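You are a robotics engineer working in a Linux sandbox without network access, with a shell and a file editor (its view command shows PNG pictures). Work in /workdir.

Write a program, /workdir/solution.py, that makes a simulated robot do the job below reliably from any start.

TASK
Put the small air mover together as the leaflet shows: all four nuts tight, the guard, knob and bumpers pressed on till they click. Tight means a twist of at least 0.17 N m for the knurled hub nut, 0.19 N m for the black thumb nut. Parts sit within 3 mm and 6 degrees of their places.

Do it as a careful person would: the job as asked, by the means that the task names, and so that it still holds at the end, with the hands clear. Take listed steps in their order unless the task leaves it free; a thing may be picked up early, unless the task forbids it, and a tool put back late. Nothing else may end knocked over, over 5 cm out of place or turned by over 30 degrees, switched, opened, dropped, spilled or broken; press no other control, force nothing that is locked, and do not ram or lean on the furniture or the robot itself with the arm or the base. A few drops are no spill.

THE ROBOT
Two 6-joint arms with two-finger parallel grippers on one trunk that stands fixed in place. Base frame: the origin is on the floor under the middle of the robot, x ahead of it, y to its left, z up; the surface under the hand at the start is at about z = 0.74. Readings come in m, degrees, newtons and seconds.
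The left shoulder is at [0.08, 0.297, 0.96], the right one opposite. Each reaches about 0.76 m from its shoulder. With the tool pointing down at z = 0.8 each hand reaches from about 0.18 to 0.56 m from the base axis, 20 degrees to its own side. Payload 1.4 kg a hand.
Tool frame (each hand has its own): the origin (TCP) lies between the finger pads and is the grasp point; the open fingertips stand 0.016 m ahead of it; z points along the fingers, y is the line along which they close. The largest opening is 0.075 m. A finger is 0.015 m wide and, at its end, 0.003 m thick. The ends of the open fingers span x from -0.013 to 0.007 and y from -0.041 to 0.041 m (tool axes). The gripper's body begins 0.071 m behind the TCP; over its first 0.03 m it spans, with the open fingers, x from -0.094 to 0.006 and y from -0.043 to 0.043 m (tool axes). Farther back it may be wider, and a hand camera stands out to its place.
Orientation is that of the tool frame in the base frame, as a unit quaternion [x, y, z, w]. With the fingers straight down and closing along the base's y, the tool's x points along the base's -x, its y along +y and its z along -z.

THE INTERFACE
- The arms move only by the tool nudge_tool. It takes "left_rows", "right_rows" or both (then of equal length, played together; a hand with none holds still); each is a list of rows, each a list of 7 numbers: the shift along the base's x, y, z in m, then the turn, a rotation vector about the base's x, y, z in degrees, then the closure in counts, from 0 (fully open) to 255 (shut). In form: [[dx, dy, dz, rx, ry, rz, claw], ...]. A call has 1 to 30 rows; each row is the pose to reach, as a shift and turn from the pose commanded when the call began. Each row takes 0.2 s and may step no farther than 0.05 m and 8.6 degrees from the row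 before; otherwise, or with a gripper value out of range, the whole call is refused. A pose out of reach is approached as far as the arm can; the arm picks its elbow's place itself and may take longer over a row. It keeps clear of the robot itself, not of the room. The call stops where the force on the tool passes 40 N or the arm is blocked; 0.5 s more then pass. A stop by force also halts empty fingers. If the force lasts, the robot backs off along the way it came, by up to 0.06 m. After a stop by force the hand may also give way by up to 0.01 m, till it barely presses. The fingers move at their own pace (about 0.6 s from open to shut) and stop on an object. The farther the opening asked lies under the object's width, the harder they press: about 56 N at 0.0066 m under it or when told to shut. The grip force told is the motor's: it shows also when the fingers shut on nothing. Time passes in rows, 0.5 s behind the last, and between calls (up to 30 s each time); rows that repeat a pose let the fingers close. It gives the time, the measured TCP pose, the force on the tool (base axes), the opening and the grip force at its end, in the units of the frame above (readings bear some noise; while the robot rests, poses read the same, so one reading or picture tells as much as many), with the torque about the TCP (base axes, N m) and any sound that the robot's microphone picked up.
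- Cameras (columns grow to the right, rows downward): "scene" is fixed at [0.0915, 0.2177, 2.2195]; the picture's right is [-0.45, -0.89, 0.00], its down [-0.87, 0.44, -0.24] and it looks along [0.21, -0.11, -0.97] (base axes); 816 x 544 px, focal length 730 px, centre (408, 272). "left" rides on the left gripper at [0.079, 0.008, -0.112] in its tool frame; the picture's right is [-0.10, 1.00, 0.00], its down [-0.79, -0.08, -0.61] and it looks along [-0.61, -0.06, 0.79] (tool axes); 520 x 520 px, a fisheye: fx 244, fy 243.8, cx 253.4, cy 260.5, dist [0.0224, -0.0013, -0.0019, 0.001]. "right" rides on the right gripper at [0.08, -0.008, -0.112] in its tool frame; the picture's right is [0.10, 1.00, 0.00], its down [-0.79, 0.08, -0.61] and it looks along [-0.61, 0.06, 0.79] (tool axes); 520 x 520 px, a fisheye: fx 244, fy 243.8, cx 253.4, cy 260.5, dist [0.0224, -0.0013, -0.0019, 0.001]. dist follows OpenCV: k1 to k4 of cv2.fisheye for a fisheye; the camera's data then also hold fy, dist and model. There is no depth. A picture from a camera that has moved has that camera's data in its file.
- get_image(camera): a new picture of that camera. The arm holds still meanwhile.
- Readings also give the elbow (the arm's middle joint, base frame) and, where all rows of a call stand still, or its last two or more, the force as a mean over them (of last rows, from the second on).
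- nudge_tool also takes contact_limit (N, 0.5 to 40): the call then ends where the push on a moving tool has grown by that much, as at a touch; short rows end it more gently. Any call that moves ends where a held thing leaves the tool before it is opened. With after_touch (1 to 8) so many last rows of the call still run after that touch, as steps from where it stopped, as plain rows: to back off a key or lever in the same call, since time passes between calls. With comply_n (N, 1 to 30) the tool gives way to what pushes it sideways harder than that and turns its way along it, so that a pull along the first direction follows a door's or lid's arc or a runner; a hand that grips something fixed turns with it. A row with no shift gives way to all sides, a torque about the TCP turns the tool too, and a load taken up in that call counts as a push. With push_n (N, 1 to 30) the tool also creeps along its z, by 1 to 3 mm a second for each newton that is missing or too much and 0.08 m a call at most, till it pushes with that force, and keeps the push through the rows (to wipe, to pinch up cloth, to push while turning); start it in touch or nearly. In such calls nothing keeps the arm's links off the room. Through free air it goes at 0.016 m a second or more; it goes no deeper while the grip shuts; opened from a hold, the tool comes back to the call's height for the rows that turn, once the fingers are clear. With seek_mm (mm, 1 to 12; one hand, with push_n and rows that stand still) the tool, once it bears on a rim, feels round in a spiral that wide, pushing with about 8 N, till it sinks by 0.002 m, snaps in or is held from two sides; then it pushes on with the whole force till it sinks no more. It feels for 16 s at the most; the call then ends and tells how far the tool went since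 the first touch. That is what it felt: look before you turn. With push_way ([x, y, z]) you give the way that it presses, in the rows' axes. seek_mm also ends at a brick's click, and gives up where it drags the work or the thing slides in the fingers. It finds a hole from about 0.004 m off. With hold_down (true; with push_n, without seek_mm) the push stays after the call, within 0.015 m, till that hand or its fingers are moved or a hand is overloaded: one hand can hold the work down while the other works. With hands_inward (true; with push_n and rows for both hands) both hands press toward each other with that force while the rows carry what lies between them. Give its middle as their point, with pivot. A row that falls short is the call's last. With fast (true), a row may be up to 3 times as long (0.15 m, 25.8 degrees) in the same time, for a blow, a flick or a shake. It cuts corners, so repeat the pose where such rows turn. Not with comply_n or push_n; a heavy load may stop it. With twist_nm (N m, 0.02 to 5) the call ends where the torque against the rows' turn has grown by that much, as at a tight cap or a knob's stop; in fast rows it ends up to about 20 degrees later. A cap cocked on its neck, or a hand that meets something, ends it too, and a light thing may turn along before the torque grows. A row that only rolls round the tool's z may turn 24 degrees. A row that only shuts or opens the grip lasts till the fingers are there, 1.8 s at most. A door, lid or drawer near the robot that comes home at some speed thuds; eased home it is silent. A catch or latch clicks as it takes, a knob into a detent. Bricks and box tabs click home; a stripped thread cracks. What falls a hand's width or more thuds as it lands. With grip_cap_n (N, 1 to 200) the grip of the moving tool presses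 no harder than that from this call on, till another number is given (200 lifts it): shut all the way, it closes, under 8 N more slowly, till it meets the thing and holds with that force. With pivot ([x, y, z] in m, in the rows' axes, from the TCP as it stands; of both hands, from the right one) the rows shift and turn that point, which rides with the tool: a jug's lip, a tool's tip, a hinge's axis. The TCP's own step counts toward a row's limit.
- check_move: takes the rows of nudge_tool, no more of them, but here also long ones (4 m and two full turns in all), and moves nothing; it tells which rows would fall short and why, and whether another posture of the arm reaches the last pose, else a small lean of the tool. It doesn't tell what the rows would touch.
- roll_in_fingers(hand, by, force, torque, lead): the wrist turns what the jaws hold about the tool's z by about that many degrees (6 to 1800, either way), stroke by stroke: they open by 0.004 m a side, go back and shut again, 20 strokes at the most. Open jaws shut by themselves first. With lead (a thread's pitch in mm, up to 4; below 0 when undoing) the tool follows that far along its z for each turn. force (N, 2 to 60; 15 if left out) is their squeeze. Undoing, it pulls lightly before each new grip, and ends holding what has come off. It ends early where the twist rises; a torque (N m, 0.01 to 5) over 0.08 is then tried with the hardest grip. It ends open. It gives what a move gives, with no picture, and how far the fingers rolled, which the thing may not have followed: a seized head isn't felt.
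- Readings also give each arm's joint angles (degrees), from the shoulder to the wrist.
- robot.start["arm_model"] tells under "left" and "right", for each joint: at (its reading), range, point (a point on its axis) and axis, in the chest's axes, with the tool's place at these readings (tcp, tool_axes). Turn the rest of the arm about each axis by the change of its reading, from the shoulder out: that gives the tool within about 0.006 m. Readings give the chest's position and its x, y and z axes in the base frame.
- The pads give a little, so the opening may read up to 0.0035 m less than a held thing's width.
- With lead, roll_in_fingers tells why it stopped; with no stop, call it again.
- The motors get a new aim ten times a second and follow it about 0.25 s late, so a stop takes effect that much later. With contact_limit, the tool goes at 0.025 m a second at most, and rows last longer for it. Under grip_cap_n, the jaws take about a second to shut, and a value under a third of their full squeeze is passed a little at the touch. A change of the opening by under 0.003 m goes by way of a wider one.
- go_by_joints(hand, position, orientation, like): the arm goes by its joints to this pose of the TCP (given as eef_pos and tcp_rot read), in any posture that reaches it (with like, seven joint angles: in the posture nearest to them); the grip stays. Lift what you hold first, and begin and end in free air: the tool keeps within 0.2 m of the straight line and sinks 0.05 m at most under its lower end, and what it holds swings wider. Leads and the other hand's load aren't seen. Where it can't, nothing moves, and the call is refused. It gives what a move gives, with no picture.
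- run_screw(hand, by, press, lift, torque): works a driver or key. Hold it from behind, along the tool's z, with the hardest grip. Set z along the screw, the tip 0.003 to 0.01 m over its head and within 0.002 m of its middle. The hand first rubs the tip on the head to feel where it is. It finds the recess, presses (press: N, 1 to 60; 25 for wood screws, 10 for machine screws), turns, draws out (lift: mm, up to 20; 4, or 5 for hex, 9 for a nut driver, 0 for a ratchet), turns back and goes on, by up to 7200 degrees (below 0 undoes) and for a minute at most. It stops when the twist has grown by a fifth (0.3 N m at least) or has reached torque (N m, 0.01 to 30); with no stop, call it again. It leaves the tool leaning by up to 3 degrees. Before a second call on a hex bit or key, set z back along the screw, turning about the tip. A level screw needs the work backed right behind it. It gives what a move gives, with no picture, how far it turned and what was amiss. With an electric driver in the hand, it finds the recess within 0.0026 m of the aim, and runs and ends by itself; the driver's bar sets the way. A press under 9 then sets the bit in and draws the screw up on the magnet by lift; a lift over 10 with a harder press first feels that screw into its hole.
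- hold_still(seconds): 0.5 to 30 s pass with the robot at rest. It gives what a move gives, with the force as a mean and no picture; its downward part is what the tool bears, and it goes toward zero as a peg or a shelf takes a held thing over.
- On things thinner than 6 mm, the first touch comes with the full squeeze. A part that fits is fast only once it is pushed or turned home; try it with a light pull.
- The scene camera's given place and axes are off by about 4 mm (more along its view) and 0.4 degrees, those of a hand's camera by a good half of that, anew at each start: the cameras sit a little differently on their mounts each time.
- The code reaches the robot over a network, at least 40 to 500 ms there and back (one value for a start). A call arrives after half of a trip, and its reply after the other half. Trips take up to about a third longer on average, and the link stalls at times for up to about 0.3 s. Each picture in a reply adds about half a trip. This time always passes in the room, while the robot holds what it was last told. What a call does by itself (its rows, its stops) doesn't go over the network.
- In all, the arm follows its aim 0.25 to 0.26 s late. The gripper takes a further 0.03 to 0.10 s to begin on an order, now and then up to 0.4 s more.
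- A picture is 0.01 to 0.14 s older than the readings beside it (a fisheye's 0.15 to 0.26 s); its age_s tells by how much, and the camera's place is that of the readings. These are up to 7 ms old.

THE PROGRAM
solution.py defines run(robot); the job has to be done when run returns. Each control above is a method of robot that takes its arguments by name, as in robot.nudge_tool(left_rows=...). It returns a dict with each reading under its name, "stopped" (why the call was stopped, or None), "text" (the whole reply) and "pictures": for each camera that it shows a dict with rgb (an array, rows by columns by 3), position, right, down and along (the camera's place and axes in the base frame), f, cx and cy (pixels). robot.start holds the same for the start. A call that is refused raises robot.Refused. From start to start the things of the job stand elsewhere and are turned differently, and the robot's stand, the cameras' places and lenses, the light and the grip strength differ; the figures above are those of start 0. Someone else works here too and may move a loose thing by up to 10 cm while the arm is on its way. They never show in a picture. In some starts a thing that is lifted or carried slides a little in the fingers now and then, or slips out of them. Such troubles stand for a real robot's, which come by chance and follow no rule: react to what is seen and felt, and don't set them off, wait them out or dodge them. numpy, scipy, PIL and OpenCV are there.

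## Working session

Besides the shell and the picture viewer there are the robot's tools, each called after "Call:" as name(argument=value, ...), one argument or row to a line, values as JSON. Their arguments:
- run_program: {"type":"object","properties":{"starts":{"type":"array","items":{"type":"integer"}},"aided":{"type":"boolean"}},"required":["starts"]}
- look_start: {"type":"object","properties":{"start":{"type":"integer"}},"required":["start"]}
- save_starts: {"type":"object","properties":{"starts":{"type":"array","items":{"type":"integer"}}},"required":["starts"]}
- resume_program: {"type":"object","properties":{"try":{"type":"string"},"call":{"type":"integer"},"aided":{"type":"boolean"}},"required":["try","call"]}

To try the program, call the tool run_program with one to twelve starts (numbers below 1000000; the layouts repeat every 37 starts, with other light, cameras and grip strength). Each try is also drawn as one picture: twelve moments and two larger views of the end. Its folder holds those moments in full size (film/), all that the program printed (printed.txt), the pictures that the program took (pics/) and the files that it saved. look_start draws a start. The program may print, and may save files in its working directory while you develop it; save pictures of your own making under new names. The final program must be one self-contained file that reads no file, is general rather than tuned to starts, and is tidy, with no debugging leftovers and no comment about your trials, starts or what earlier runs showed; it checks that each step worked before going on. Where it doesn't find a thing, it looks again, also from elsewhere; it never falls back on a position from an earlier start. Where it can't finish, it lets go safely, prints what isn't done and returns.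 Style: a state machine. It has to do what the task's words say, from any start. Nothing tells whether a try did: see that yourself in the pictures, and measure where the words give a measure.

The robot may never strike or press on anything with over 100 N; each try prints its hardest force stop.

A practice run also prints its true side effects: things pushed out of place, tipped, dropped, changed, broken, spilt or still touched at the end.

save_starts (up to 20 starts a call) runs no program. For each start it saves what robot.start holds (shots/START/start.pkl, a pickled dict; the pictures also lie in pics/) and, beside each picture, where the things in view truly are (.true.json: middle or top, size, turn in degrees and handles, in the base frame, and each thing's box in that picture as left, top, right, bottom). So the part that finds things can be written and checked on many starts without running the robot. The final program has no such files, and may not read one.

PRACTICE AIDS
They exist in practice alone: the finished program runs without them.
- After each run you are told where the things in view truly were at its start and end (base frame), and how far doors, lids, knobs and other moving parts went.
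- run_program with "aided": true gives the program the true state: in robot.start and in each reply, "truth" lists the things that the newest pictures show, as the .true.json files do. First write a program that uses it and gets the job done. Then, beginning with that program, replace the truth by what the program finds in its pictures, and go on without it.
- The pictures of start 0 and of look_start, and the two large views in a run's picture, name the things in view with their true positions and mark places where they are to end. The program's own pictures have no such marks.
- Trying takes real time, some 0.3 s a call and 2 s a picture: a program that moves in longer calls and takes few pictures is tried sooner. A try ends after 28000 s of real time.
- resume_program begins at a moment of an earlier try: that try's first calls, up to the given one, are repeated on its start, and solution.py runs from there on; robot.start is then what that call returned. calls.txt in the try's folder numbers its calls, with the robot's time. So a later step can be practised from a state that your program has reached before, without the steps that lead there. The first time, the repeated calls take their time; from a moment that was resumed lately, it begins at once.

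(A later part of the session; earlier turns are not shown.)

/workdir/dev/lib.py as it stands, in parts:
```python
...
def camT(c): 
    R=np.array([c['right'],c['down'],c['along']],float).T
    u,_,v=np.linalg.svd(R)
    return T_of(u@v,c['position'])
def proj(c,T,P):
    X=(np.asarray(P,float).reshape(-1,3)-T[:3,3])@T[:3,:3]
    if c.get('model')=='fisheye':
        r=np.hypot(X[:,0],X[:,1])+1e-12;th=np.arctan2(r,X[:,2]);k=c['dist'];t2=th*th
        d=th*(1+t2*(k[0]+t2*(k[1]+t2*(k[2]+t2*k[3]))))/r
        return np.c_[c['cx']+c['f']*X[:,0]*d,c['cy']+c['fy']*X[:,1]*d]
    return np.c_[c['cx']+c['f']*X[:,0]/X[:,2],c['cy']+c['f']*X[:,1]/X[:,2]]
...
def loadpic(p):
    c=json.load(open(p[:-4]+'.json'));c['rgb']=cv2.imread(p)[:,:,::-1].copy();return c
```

```bash
cd /workdir; cat > dev/sheet.py <<'EOF'
import sys,cv2,numpy as np,glob
# sheet.py out cols scale crop(x0,y0,x1,y1|-) files...
out,cols,sc,crop=sys.argv[1],int(sys.argv[2]),float(sys.argv[3]),sys.argv[4]
ims=[]
for f in sys.argv[5:]:
    im=cv2.imread(f)
    if crop!='-':
        x0,y0,x1,y1=map(int,crop.split(','));im=im[y0:y1,x0:x1]
    im=cv2.resize(im,None,fx=sc,fy=sc,interpolation=cv2.INTER_CUBIC if sc>1 else cv2.INTER_AREA)
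    cv2.putText(im,f.split('/')[-1][:-4],(3,14),0,.5,(0,255,255),1);ims.append(im)
h=max(i.shape[0] for i in ims);w=max(i.shape[1] for i in ims)
M=np.zeros((h*((len(ims)+cols-1)//cols),w*cols,3),np.uint8)
for k,i in enumerate(ims): M[k//cols*h:k//cols*h+i.shape[0],k%cols*w:k%cols*w+i.shape[1]]=i
cv2.imwrite(out,M)
EOF
P=runs/004_start1/pics; python3 dev/sheet.py v/a.png 3 1 0,0,520,400 $P/0{03,05,07,09,11,13,15,17,75}_*.png; python3 dev/sheet.py v/b.png 2 1.6 0,0,520,330 $P/0{79,81,83,93}_*.png
```

```text
[ WARN:0@0.055] global loadsave.cpp:275 findDecoder imread_('runs/004_start1/pics/005_*.png'): can't open/read file: check file path/integrity
Traceback (most recent call last):
  File "/workdir/dev/sheet.py", line 8, in <module>
    x0,y0,x1,y1=map(int,crop.split(','));im=im[y0:y1,x0:x1]
                                            ~~^^^^^^^^^^^^^
TypeError: 'NoneType' object is not subscriptable
[ WARN:0@0.060] global loadsave.cpp:275 findDecoder imread_('runs/004_start1/pics/081_*.png'): can't open/read file: check file path/integrity
Traceback (most recent call last):
  File "/workdir/dev/sheet.py", line 8, in <module>
    x0,y0,x1,y1=map(int,crop.split(','));im=im[y0:y1,x0:x1]
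                                            ~~^^^^^^^^^^^^^
TypeError: 'NoneType' object is not subscriptable
```

View /workdir/v/a.png

```text
The path /workdir/v/a.png does not exist. Please provide a valid path.
```

View /workdir/v/b.png

```text
The path /workdir/v/b.png does not exist. Please provide a valid path.
```

```bash
cd /workdir; ls runs/004_start1/pics/*.png | xargs -n1 basename | tr '\n' ' '; cat runs/004_start1/pics/003_right.json; ls runs/004_start1
```

```text
000_left.png 000_right.png 000_scene.png 003_right.png 006_right.png 008_right.png 011_right.png 013_right.png 016_right.png 018_right.png 021_right.png 023_right.png 026_right.png 029_right.png 031_right.png 033_right.png 036_right.png 038_right.png 041_right.png 043_right.png 046_right.png 048_right.png 051_right.png 053_right.png 055_right.png 057_right.png 060_right.png 062_left.png 065_left.png 067_left.png 070_left.png 072_left.png 075_left.png 077_left.png 079_left.png 082_left.png 084_left.png 086_left.png 089_left.png 091_left.png 093_left.png 096_left.png 098_left.png 100_left.png 103_left.png 105_right.png 107_right.png 110_right.png 112_right.png 114_right.png {"position": [0.2585, -0.2854, 1.0808], "right": [-0.4405, 0.8977, 0.0034], "down": [0.707, 0.3446, 0.6176], "along": [0.5532, 0.2745, -0.7865], "f": 244.0, "cx": 253.4, "cy": 260.5, "fy": 243.8, "dist": [0.0224, -0.0013, -0.0019, 0.001], "model": "fisheye", "age_s": 0.175}calls.txt
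film
film.png
log.pkl
pics
printed.txt
solution.py
```

```bash
cd /workdir; head -12 runs/004_start1/calls.txt; P=runs/004_start1/pics; python3 dev/sheet.py v/a.png 3 1 0,0,520,400 $P/0{03,06,08,11,13,16,18,21,91}_*.png; python3 dev/sheet.py v/b.png 2 1.6 0,0,520,330 $P/{096,098,100,093}_*.png
```

```text
1 2.1 s nudge_tool
2 4.1 s nudge_tool
3 4.2 s get_image
4 6.5 s nudge_tool
5 6.6 s get_image
6 10.3 s nudge_tool
7 10.4 s get_image
8 15.7 s nudge_tool
9 15.8 s get_image
10 18.5 s nudge_tool
11 18.6 s get_image
12 23.4 s nudge_tool
```

View /workdir/v/a.png

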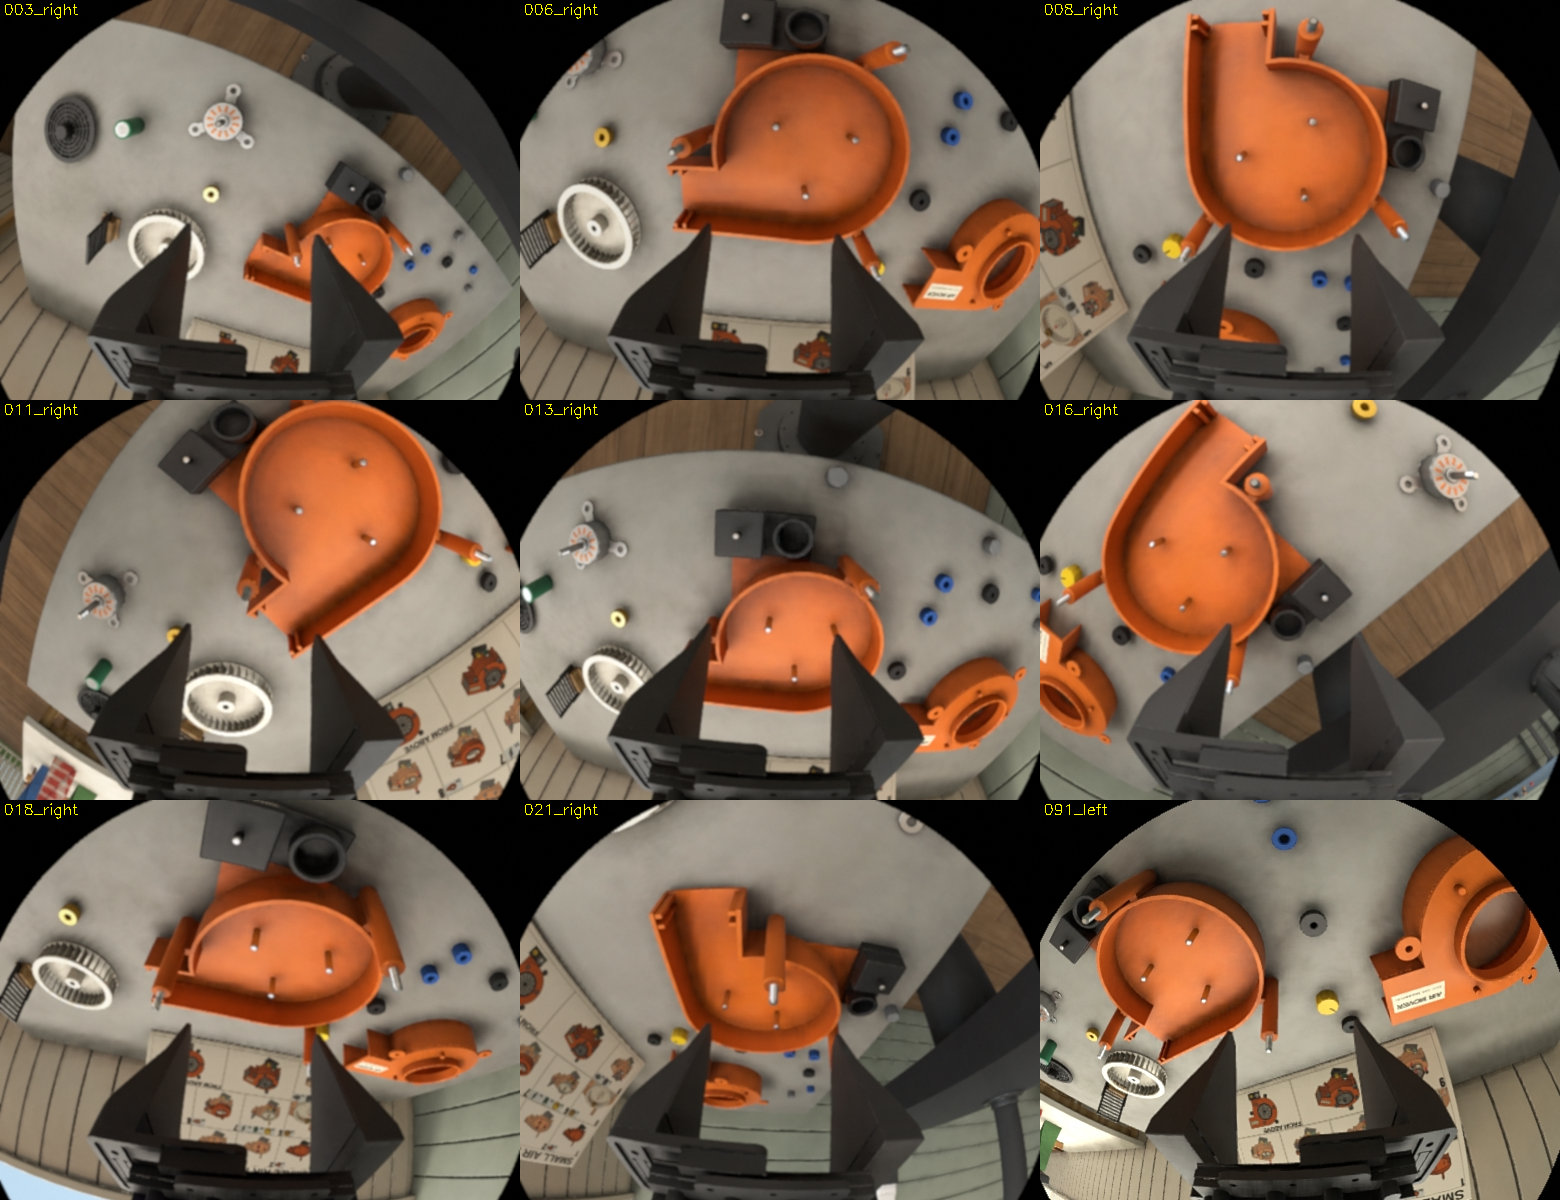

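View /workdir/v/b.png

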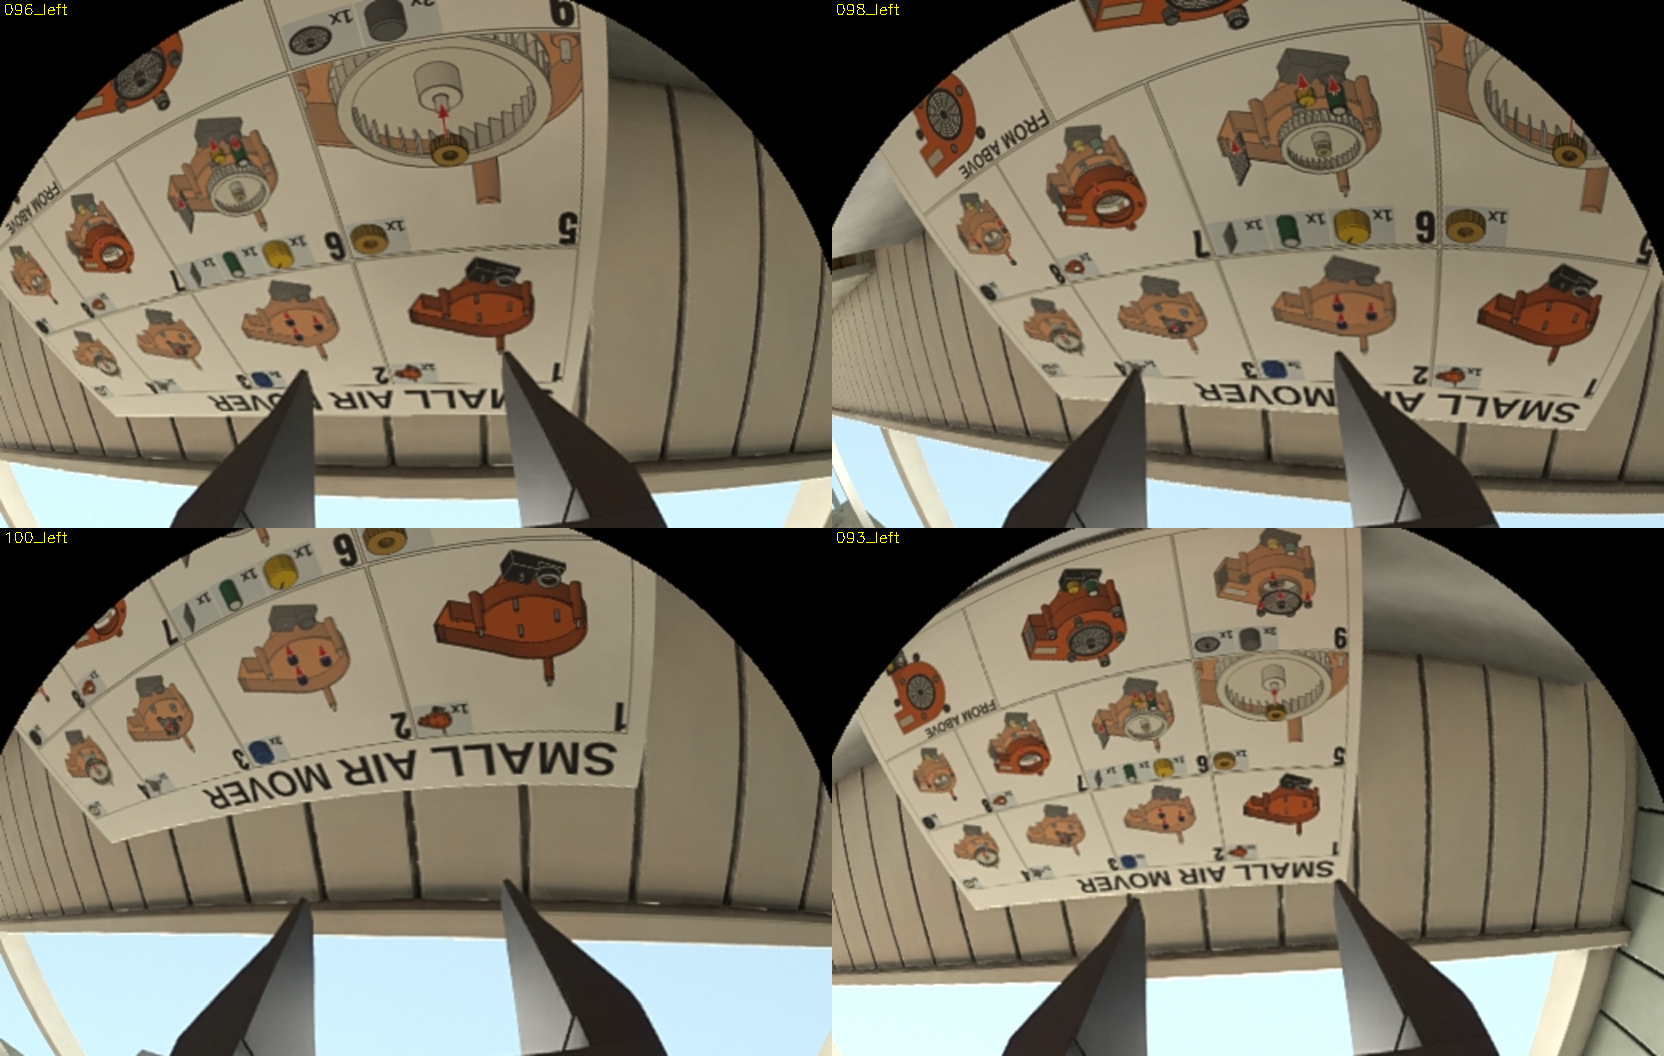

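```bash
cd /workdir; P=runs/004_start1/pics; python3 dev/sheet.py v/a.png 3 1.4 70,0,450,290 $P/0{23,26,29,33,36,38,41,46,51}_*.png; python3 dev/sheet.py v/b.png 3 1.4 70,0,450,290 $P/0{65,67,70,72,77,79,82,84,89}_*.png
```

```text
(no output)
```

View /workdir/v/a.png

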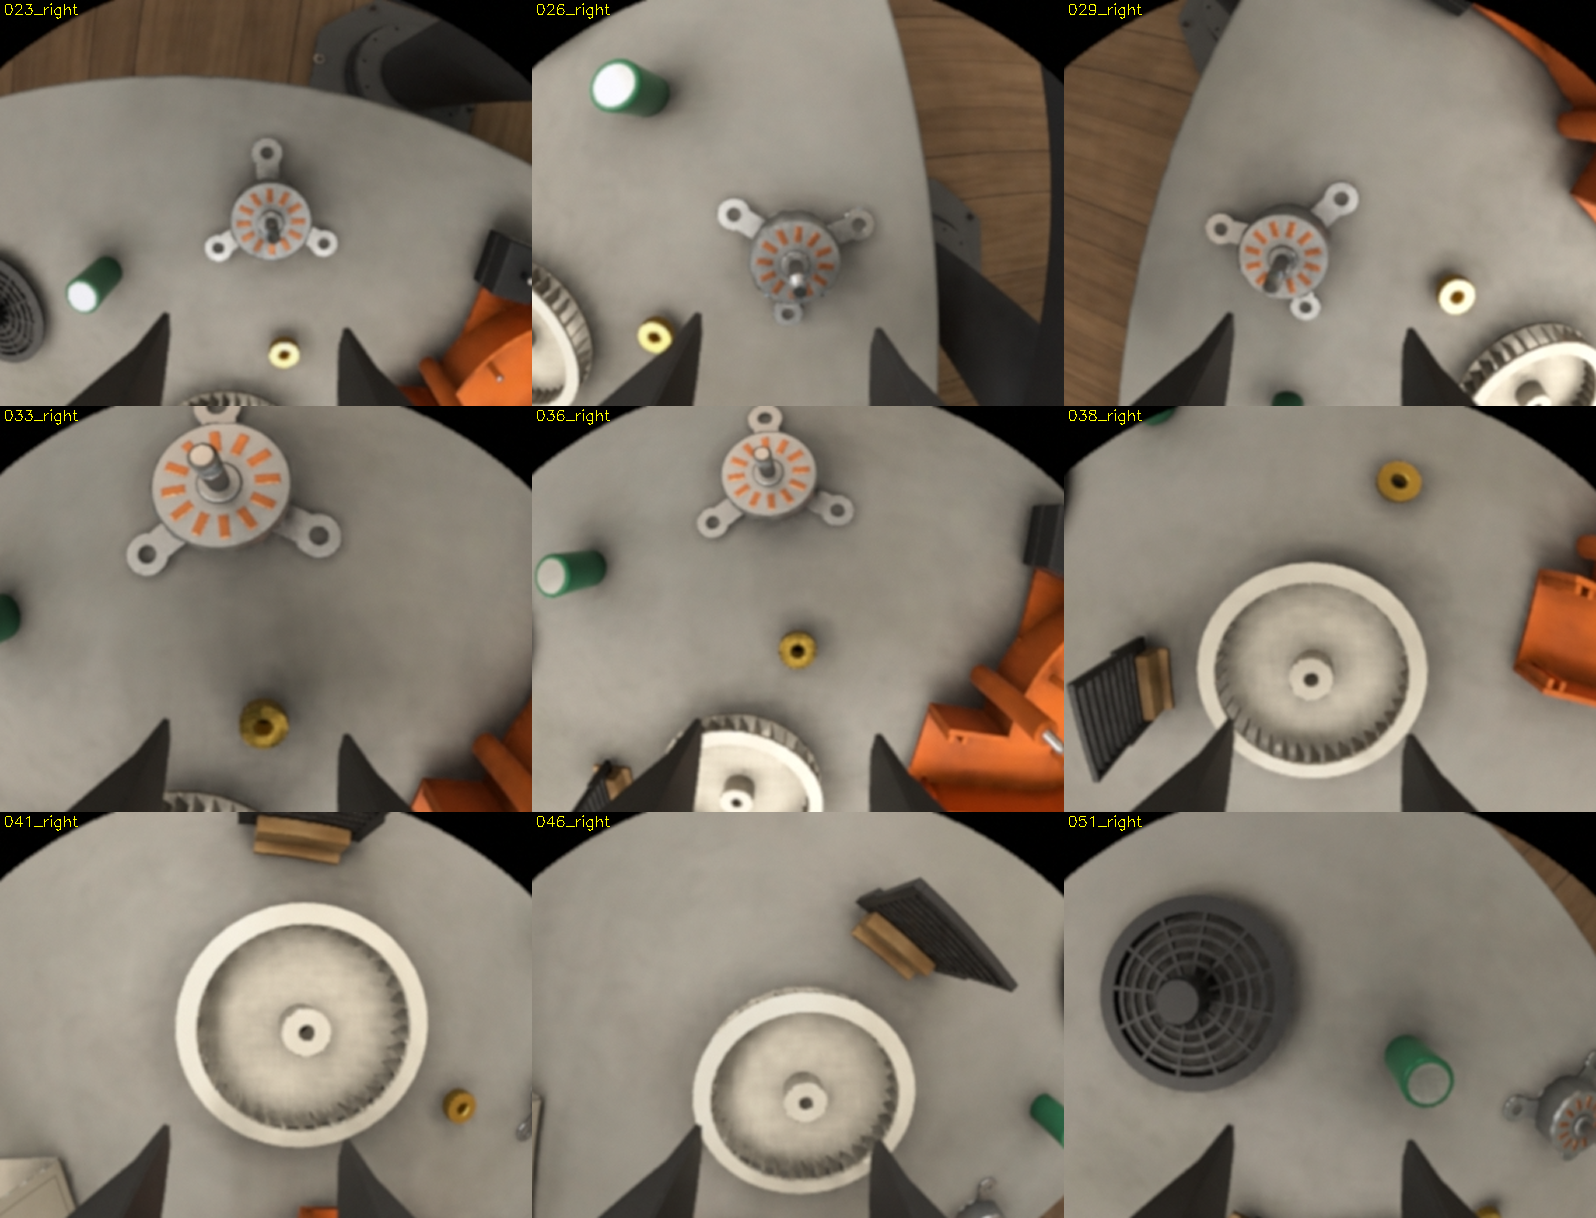

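View /workdir/v/b.png

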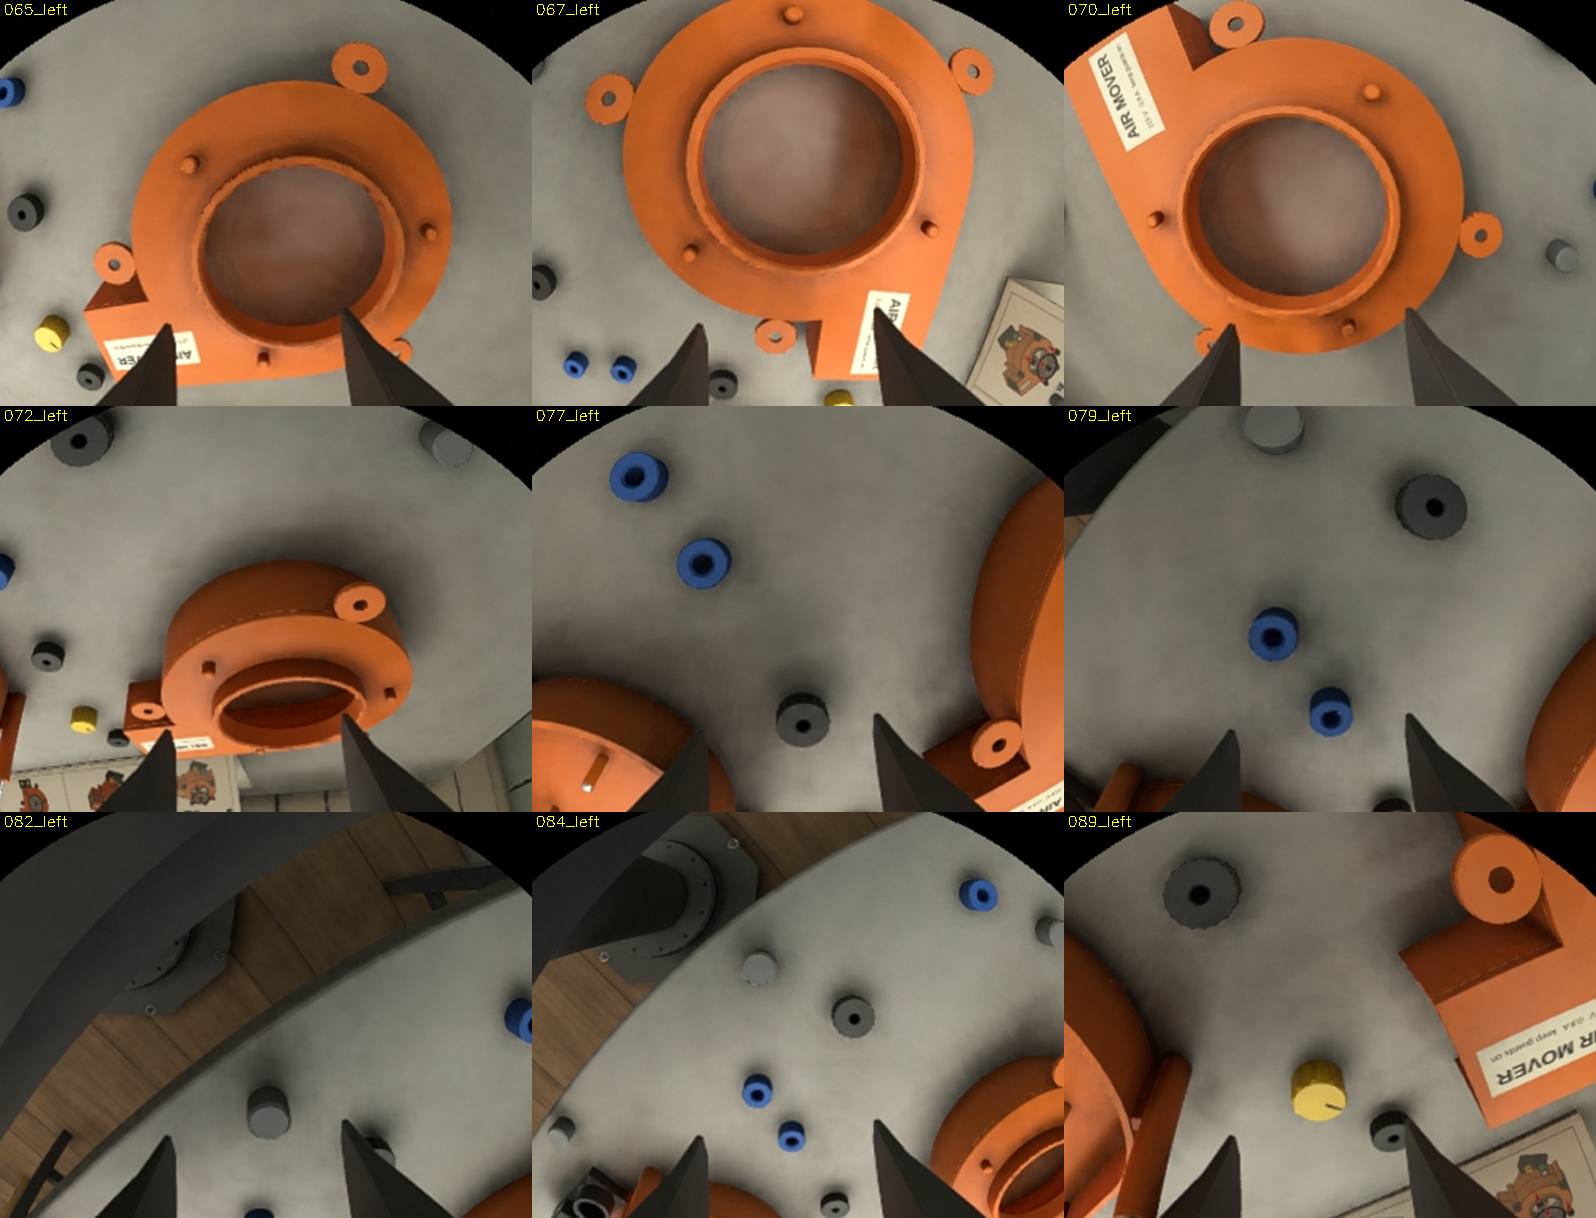

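```bash
cd /workdir; cat > dev/ortho.py <<'EOF'
import sys;sys.path.insert(0,'/workdir/dev')
from lib import *
def truth(s):
    th={}
    for c in ['scene','left','right']:
        for t in json.load(open(f'/workdir/shots/{s}/pics/000_{c}.true.json'))['things']:
            th[(t['name'],tuple(t['centre']))]=t
    return list(th.values())
def plane(c,T,o,ex,ey,xr,yr,k=4,grid=10):
    xs=np.arange(xr[0]*k,xr[1]*k)/k;ys=np.arange(yr[1]*k,yr[0]*k,-1)/k
    X,Y=np.meshgrid(xs,ys)
    P=np.array(o)+X[...,None]*np.array(ex)*1e-3+Y[...,None]*np.array(ey)*1e-3
    uv=proj(c,T,P).reshape(*X.shape,2).astype(np.float32)
    im=cv2.remap(np.ascontiguousarray(c['rgb'][:,:,::-1]),uv[...,0],uv[...,1],cv2.INTER_CUBIC)
    for x in range(int(np.ceil(xr[0]/grid))*grid,xr[1],grid):
        for y in range(int(np.ceil(yr[0]/grid))*grid,yr[1],grid):
            cv2.circle(im,(int((x-xr[0])*k),int((yr[1]-y)*k)),1,(255,255,0),-1)
        if x%(2*grid)==0: cv2.putText(im,str(x),(int((x-xr[0])*k)-8,12),0,.4,(255,255,0),1)
    for y in range(int(np.ceil(yr[0]/grid))*grid,yr[1],grid):
        if y%(2*grid)==0: cv2.putText(im,str(y),(2,int((yr[1]-y)*k)+4),0,.4,(255,255,0),1)
    return im
def tile(ims,cols,out):
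    h=max(i.shape[0] for i in ims);w=max(i.shape[1] for i in ims)
    M=np.zeros((h*((len(ims)+cols-1)//cols),w*cols,3),np.uint8)
    for k,i in enumerate(ims): M[k//cols*h:k//cols*h+i.shape[0],k%cols*w:k%cols*w+i.shape[1]]=i
    cv2.imwrite(out,M)
def side(s,name,xr,yr,k):
    c=loadpic(f'/workdir/shots/{s}/pics/000_scene.png');T=camT(c)
    t=[t for t in truth(s) if name in t['name']][0];o=np.array(t['centre']);o[2]=.74
    d=o-T[:3,3];d[2]=0;d/=np.linalg.norm(d)
    return plane(c,T,o,[d[1],-d[0],0],[0,0,1],xr,yr,k)
if __name__=='__main__':
    tile([side(s,'lower',(-135,135),(-45,125),3) for s in(9,2,16,19)],2,'v/a.png')
    tile([side(s,n,(-55,55),(-20,95),3.6) for s in(9,2,19) for n in('fan motor','grille','guard','impeller')],4,'v/b.png')
EOF
python3 dev/ortho.py
```

```text
(no output)
```

View /workdir/v/a.png

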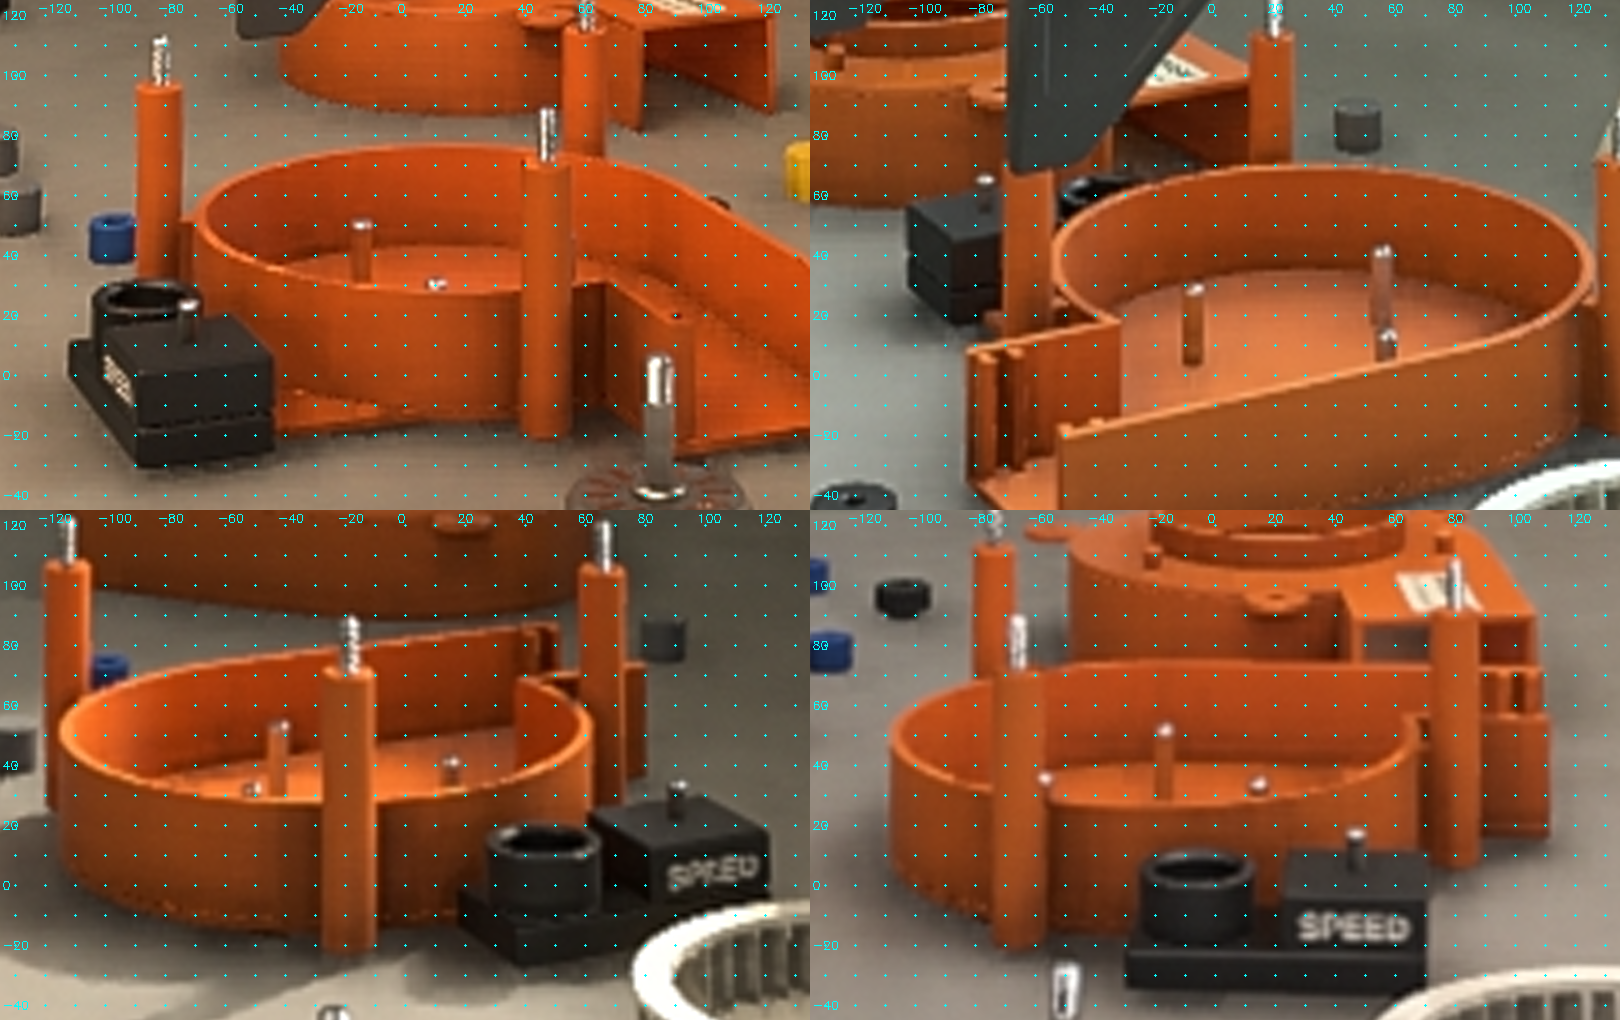

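View /workdir/v/b.png

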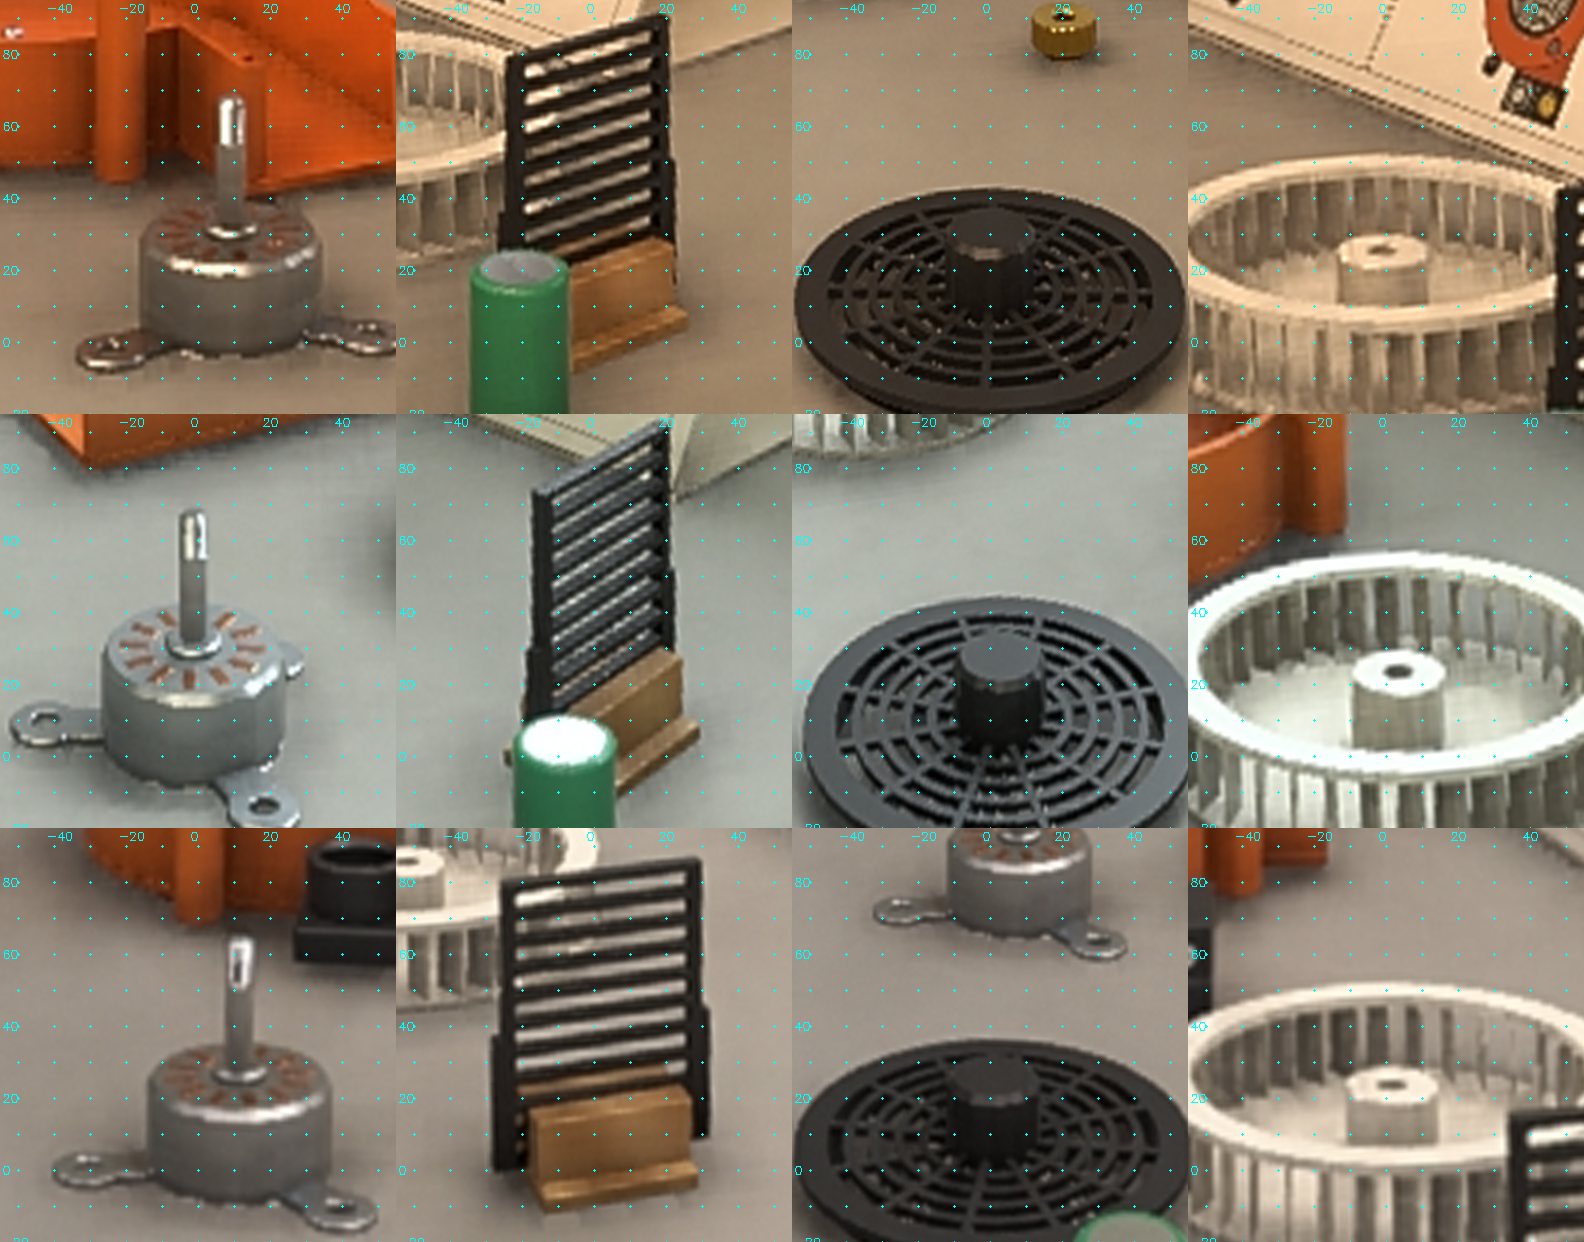

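```bash
cd /workdir; cat > dev/t1.py <<'EOF'
from ortho import *
P='/workdir/runs/004_start1/pics/'
R=Rz(-89)
ims=[]
for n in('006_right','008_right'):
    c=loadpic(P+n+'.png');ims.append(plane(c,camT(c),[.385,-.078,.783],R[:,0],R[:,1],(-135,135),(-135,135),3))
R=Rz(-90)
for n in('065_left','067_left'):
    c=loadpic(P+n+'.png');ims.append(plane(c,camT(c),[.476,.237,.79],R[:,0],R[:,1],(-135,135),(-115,115),3))
tile(ims,2,'/workdir/v/a.png')
EOF
cd dev; python3 t1.py
```

```text
(no output)
```

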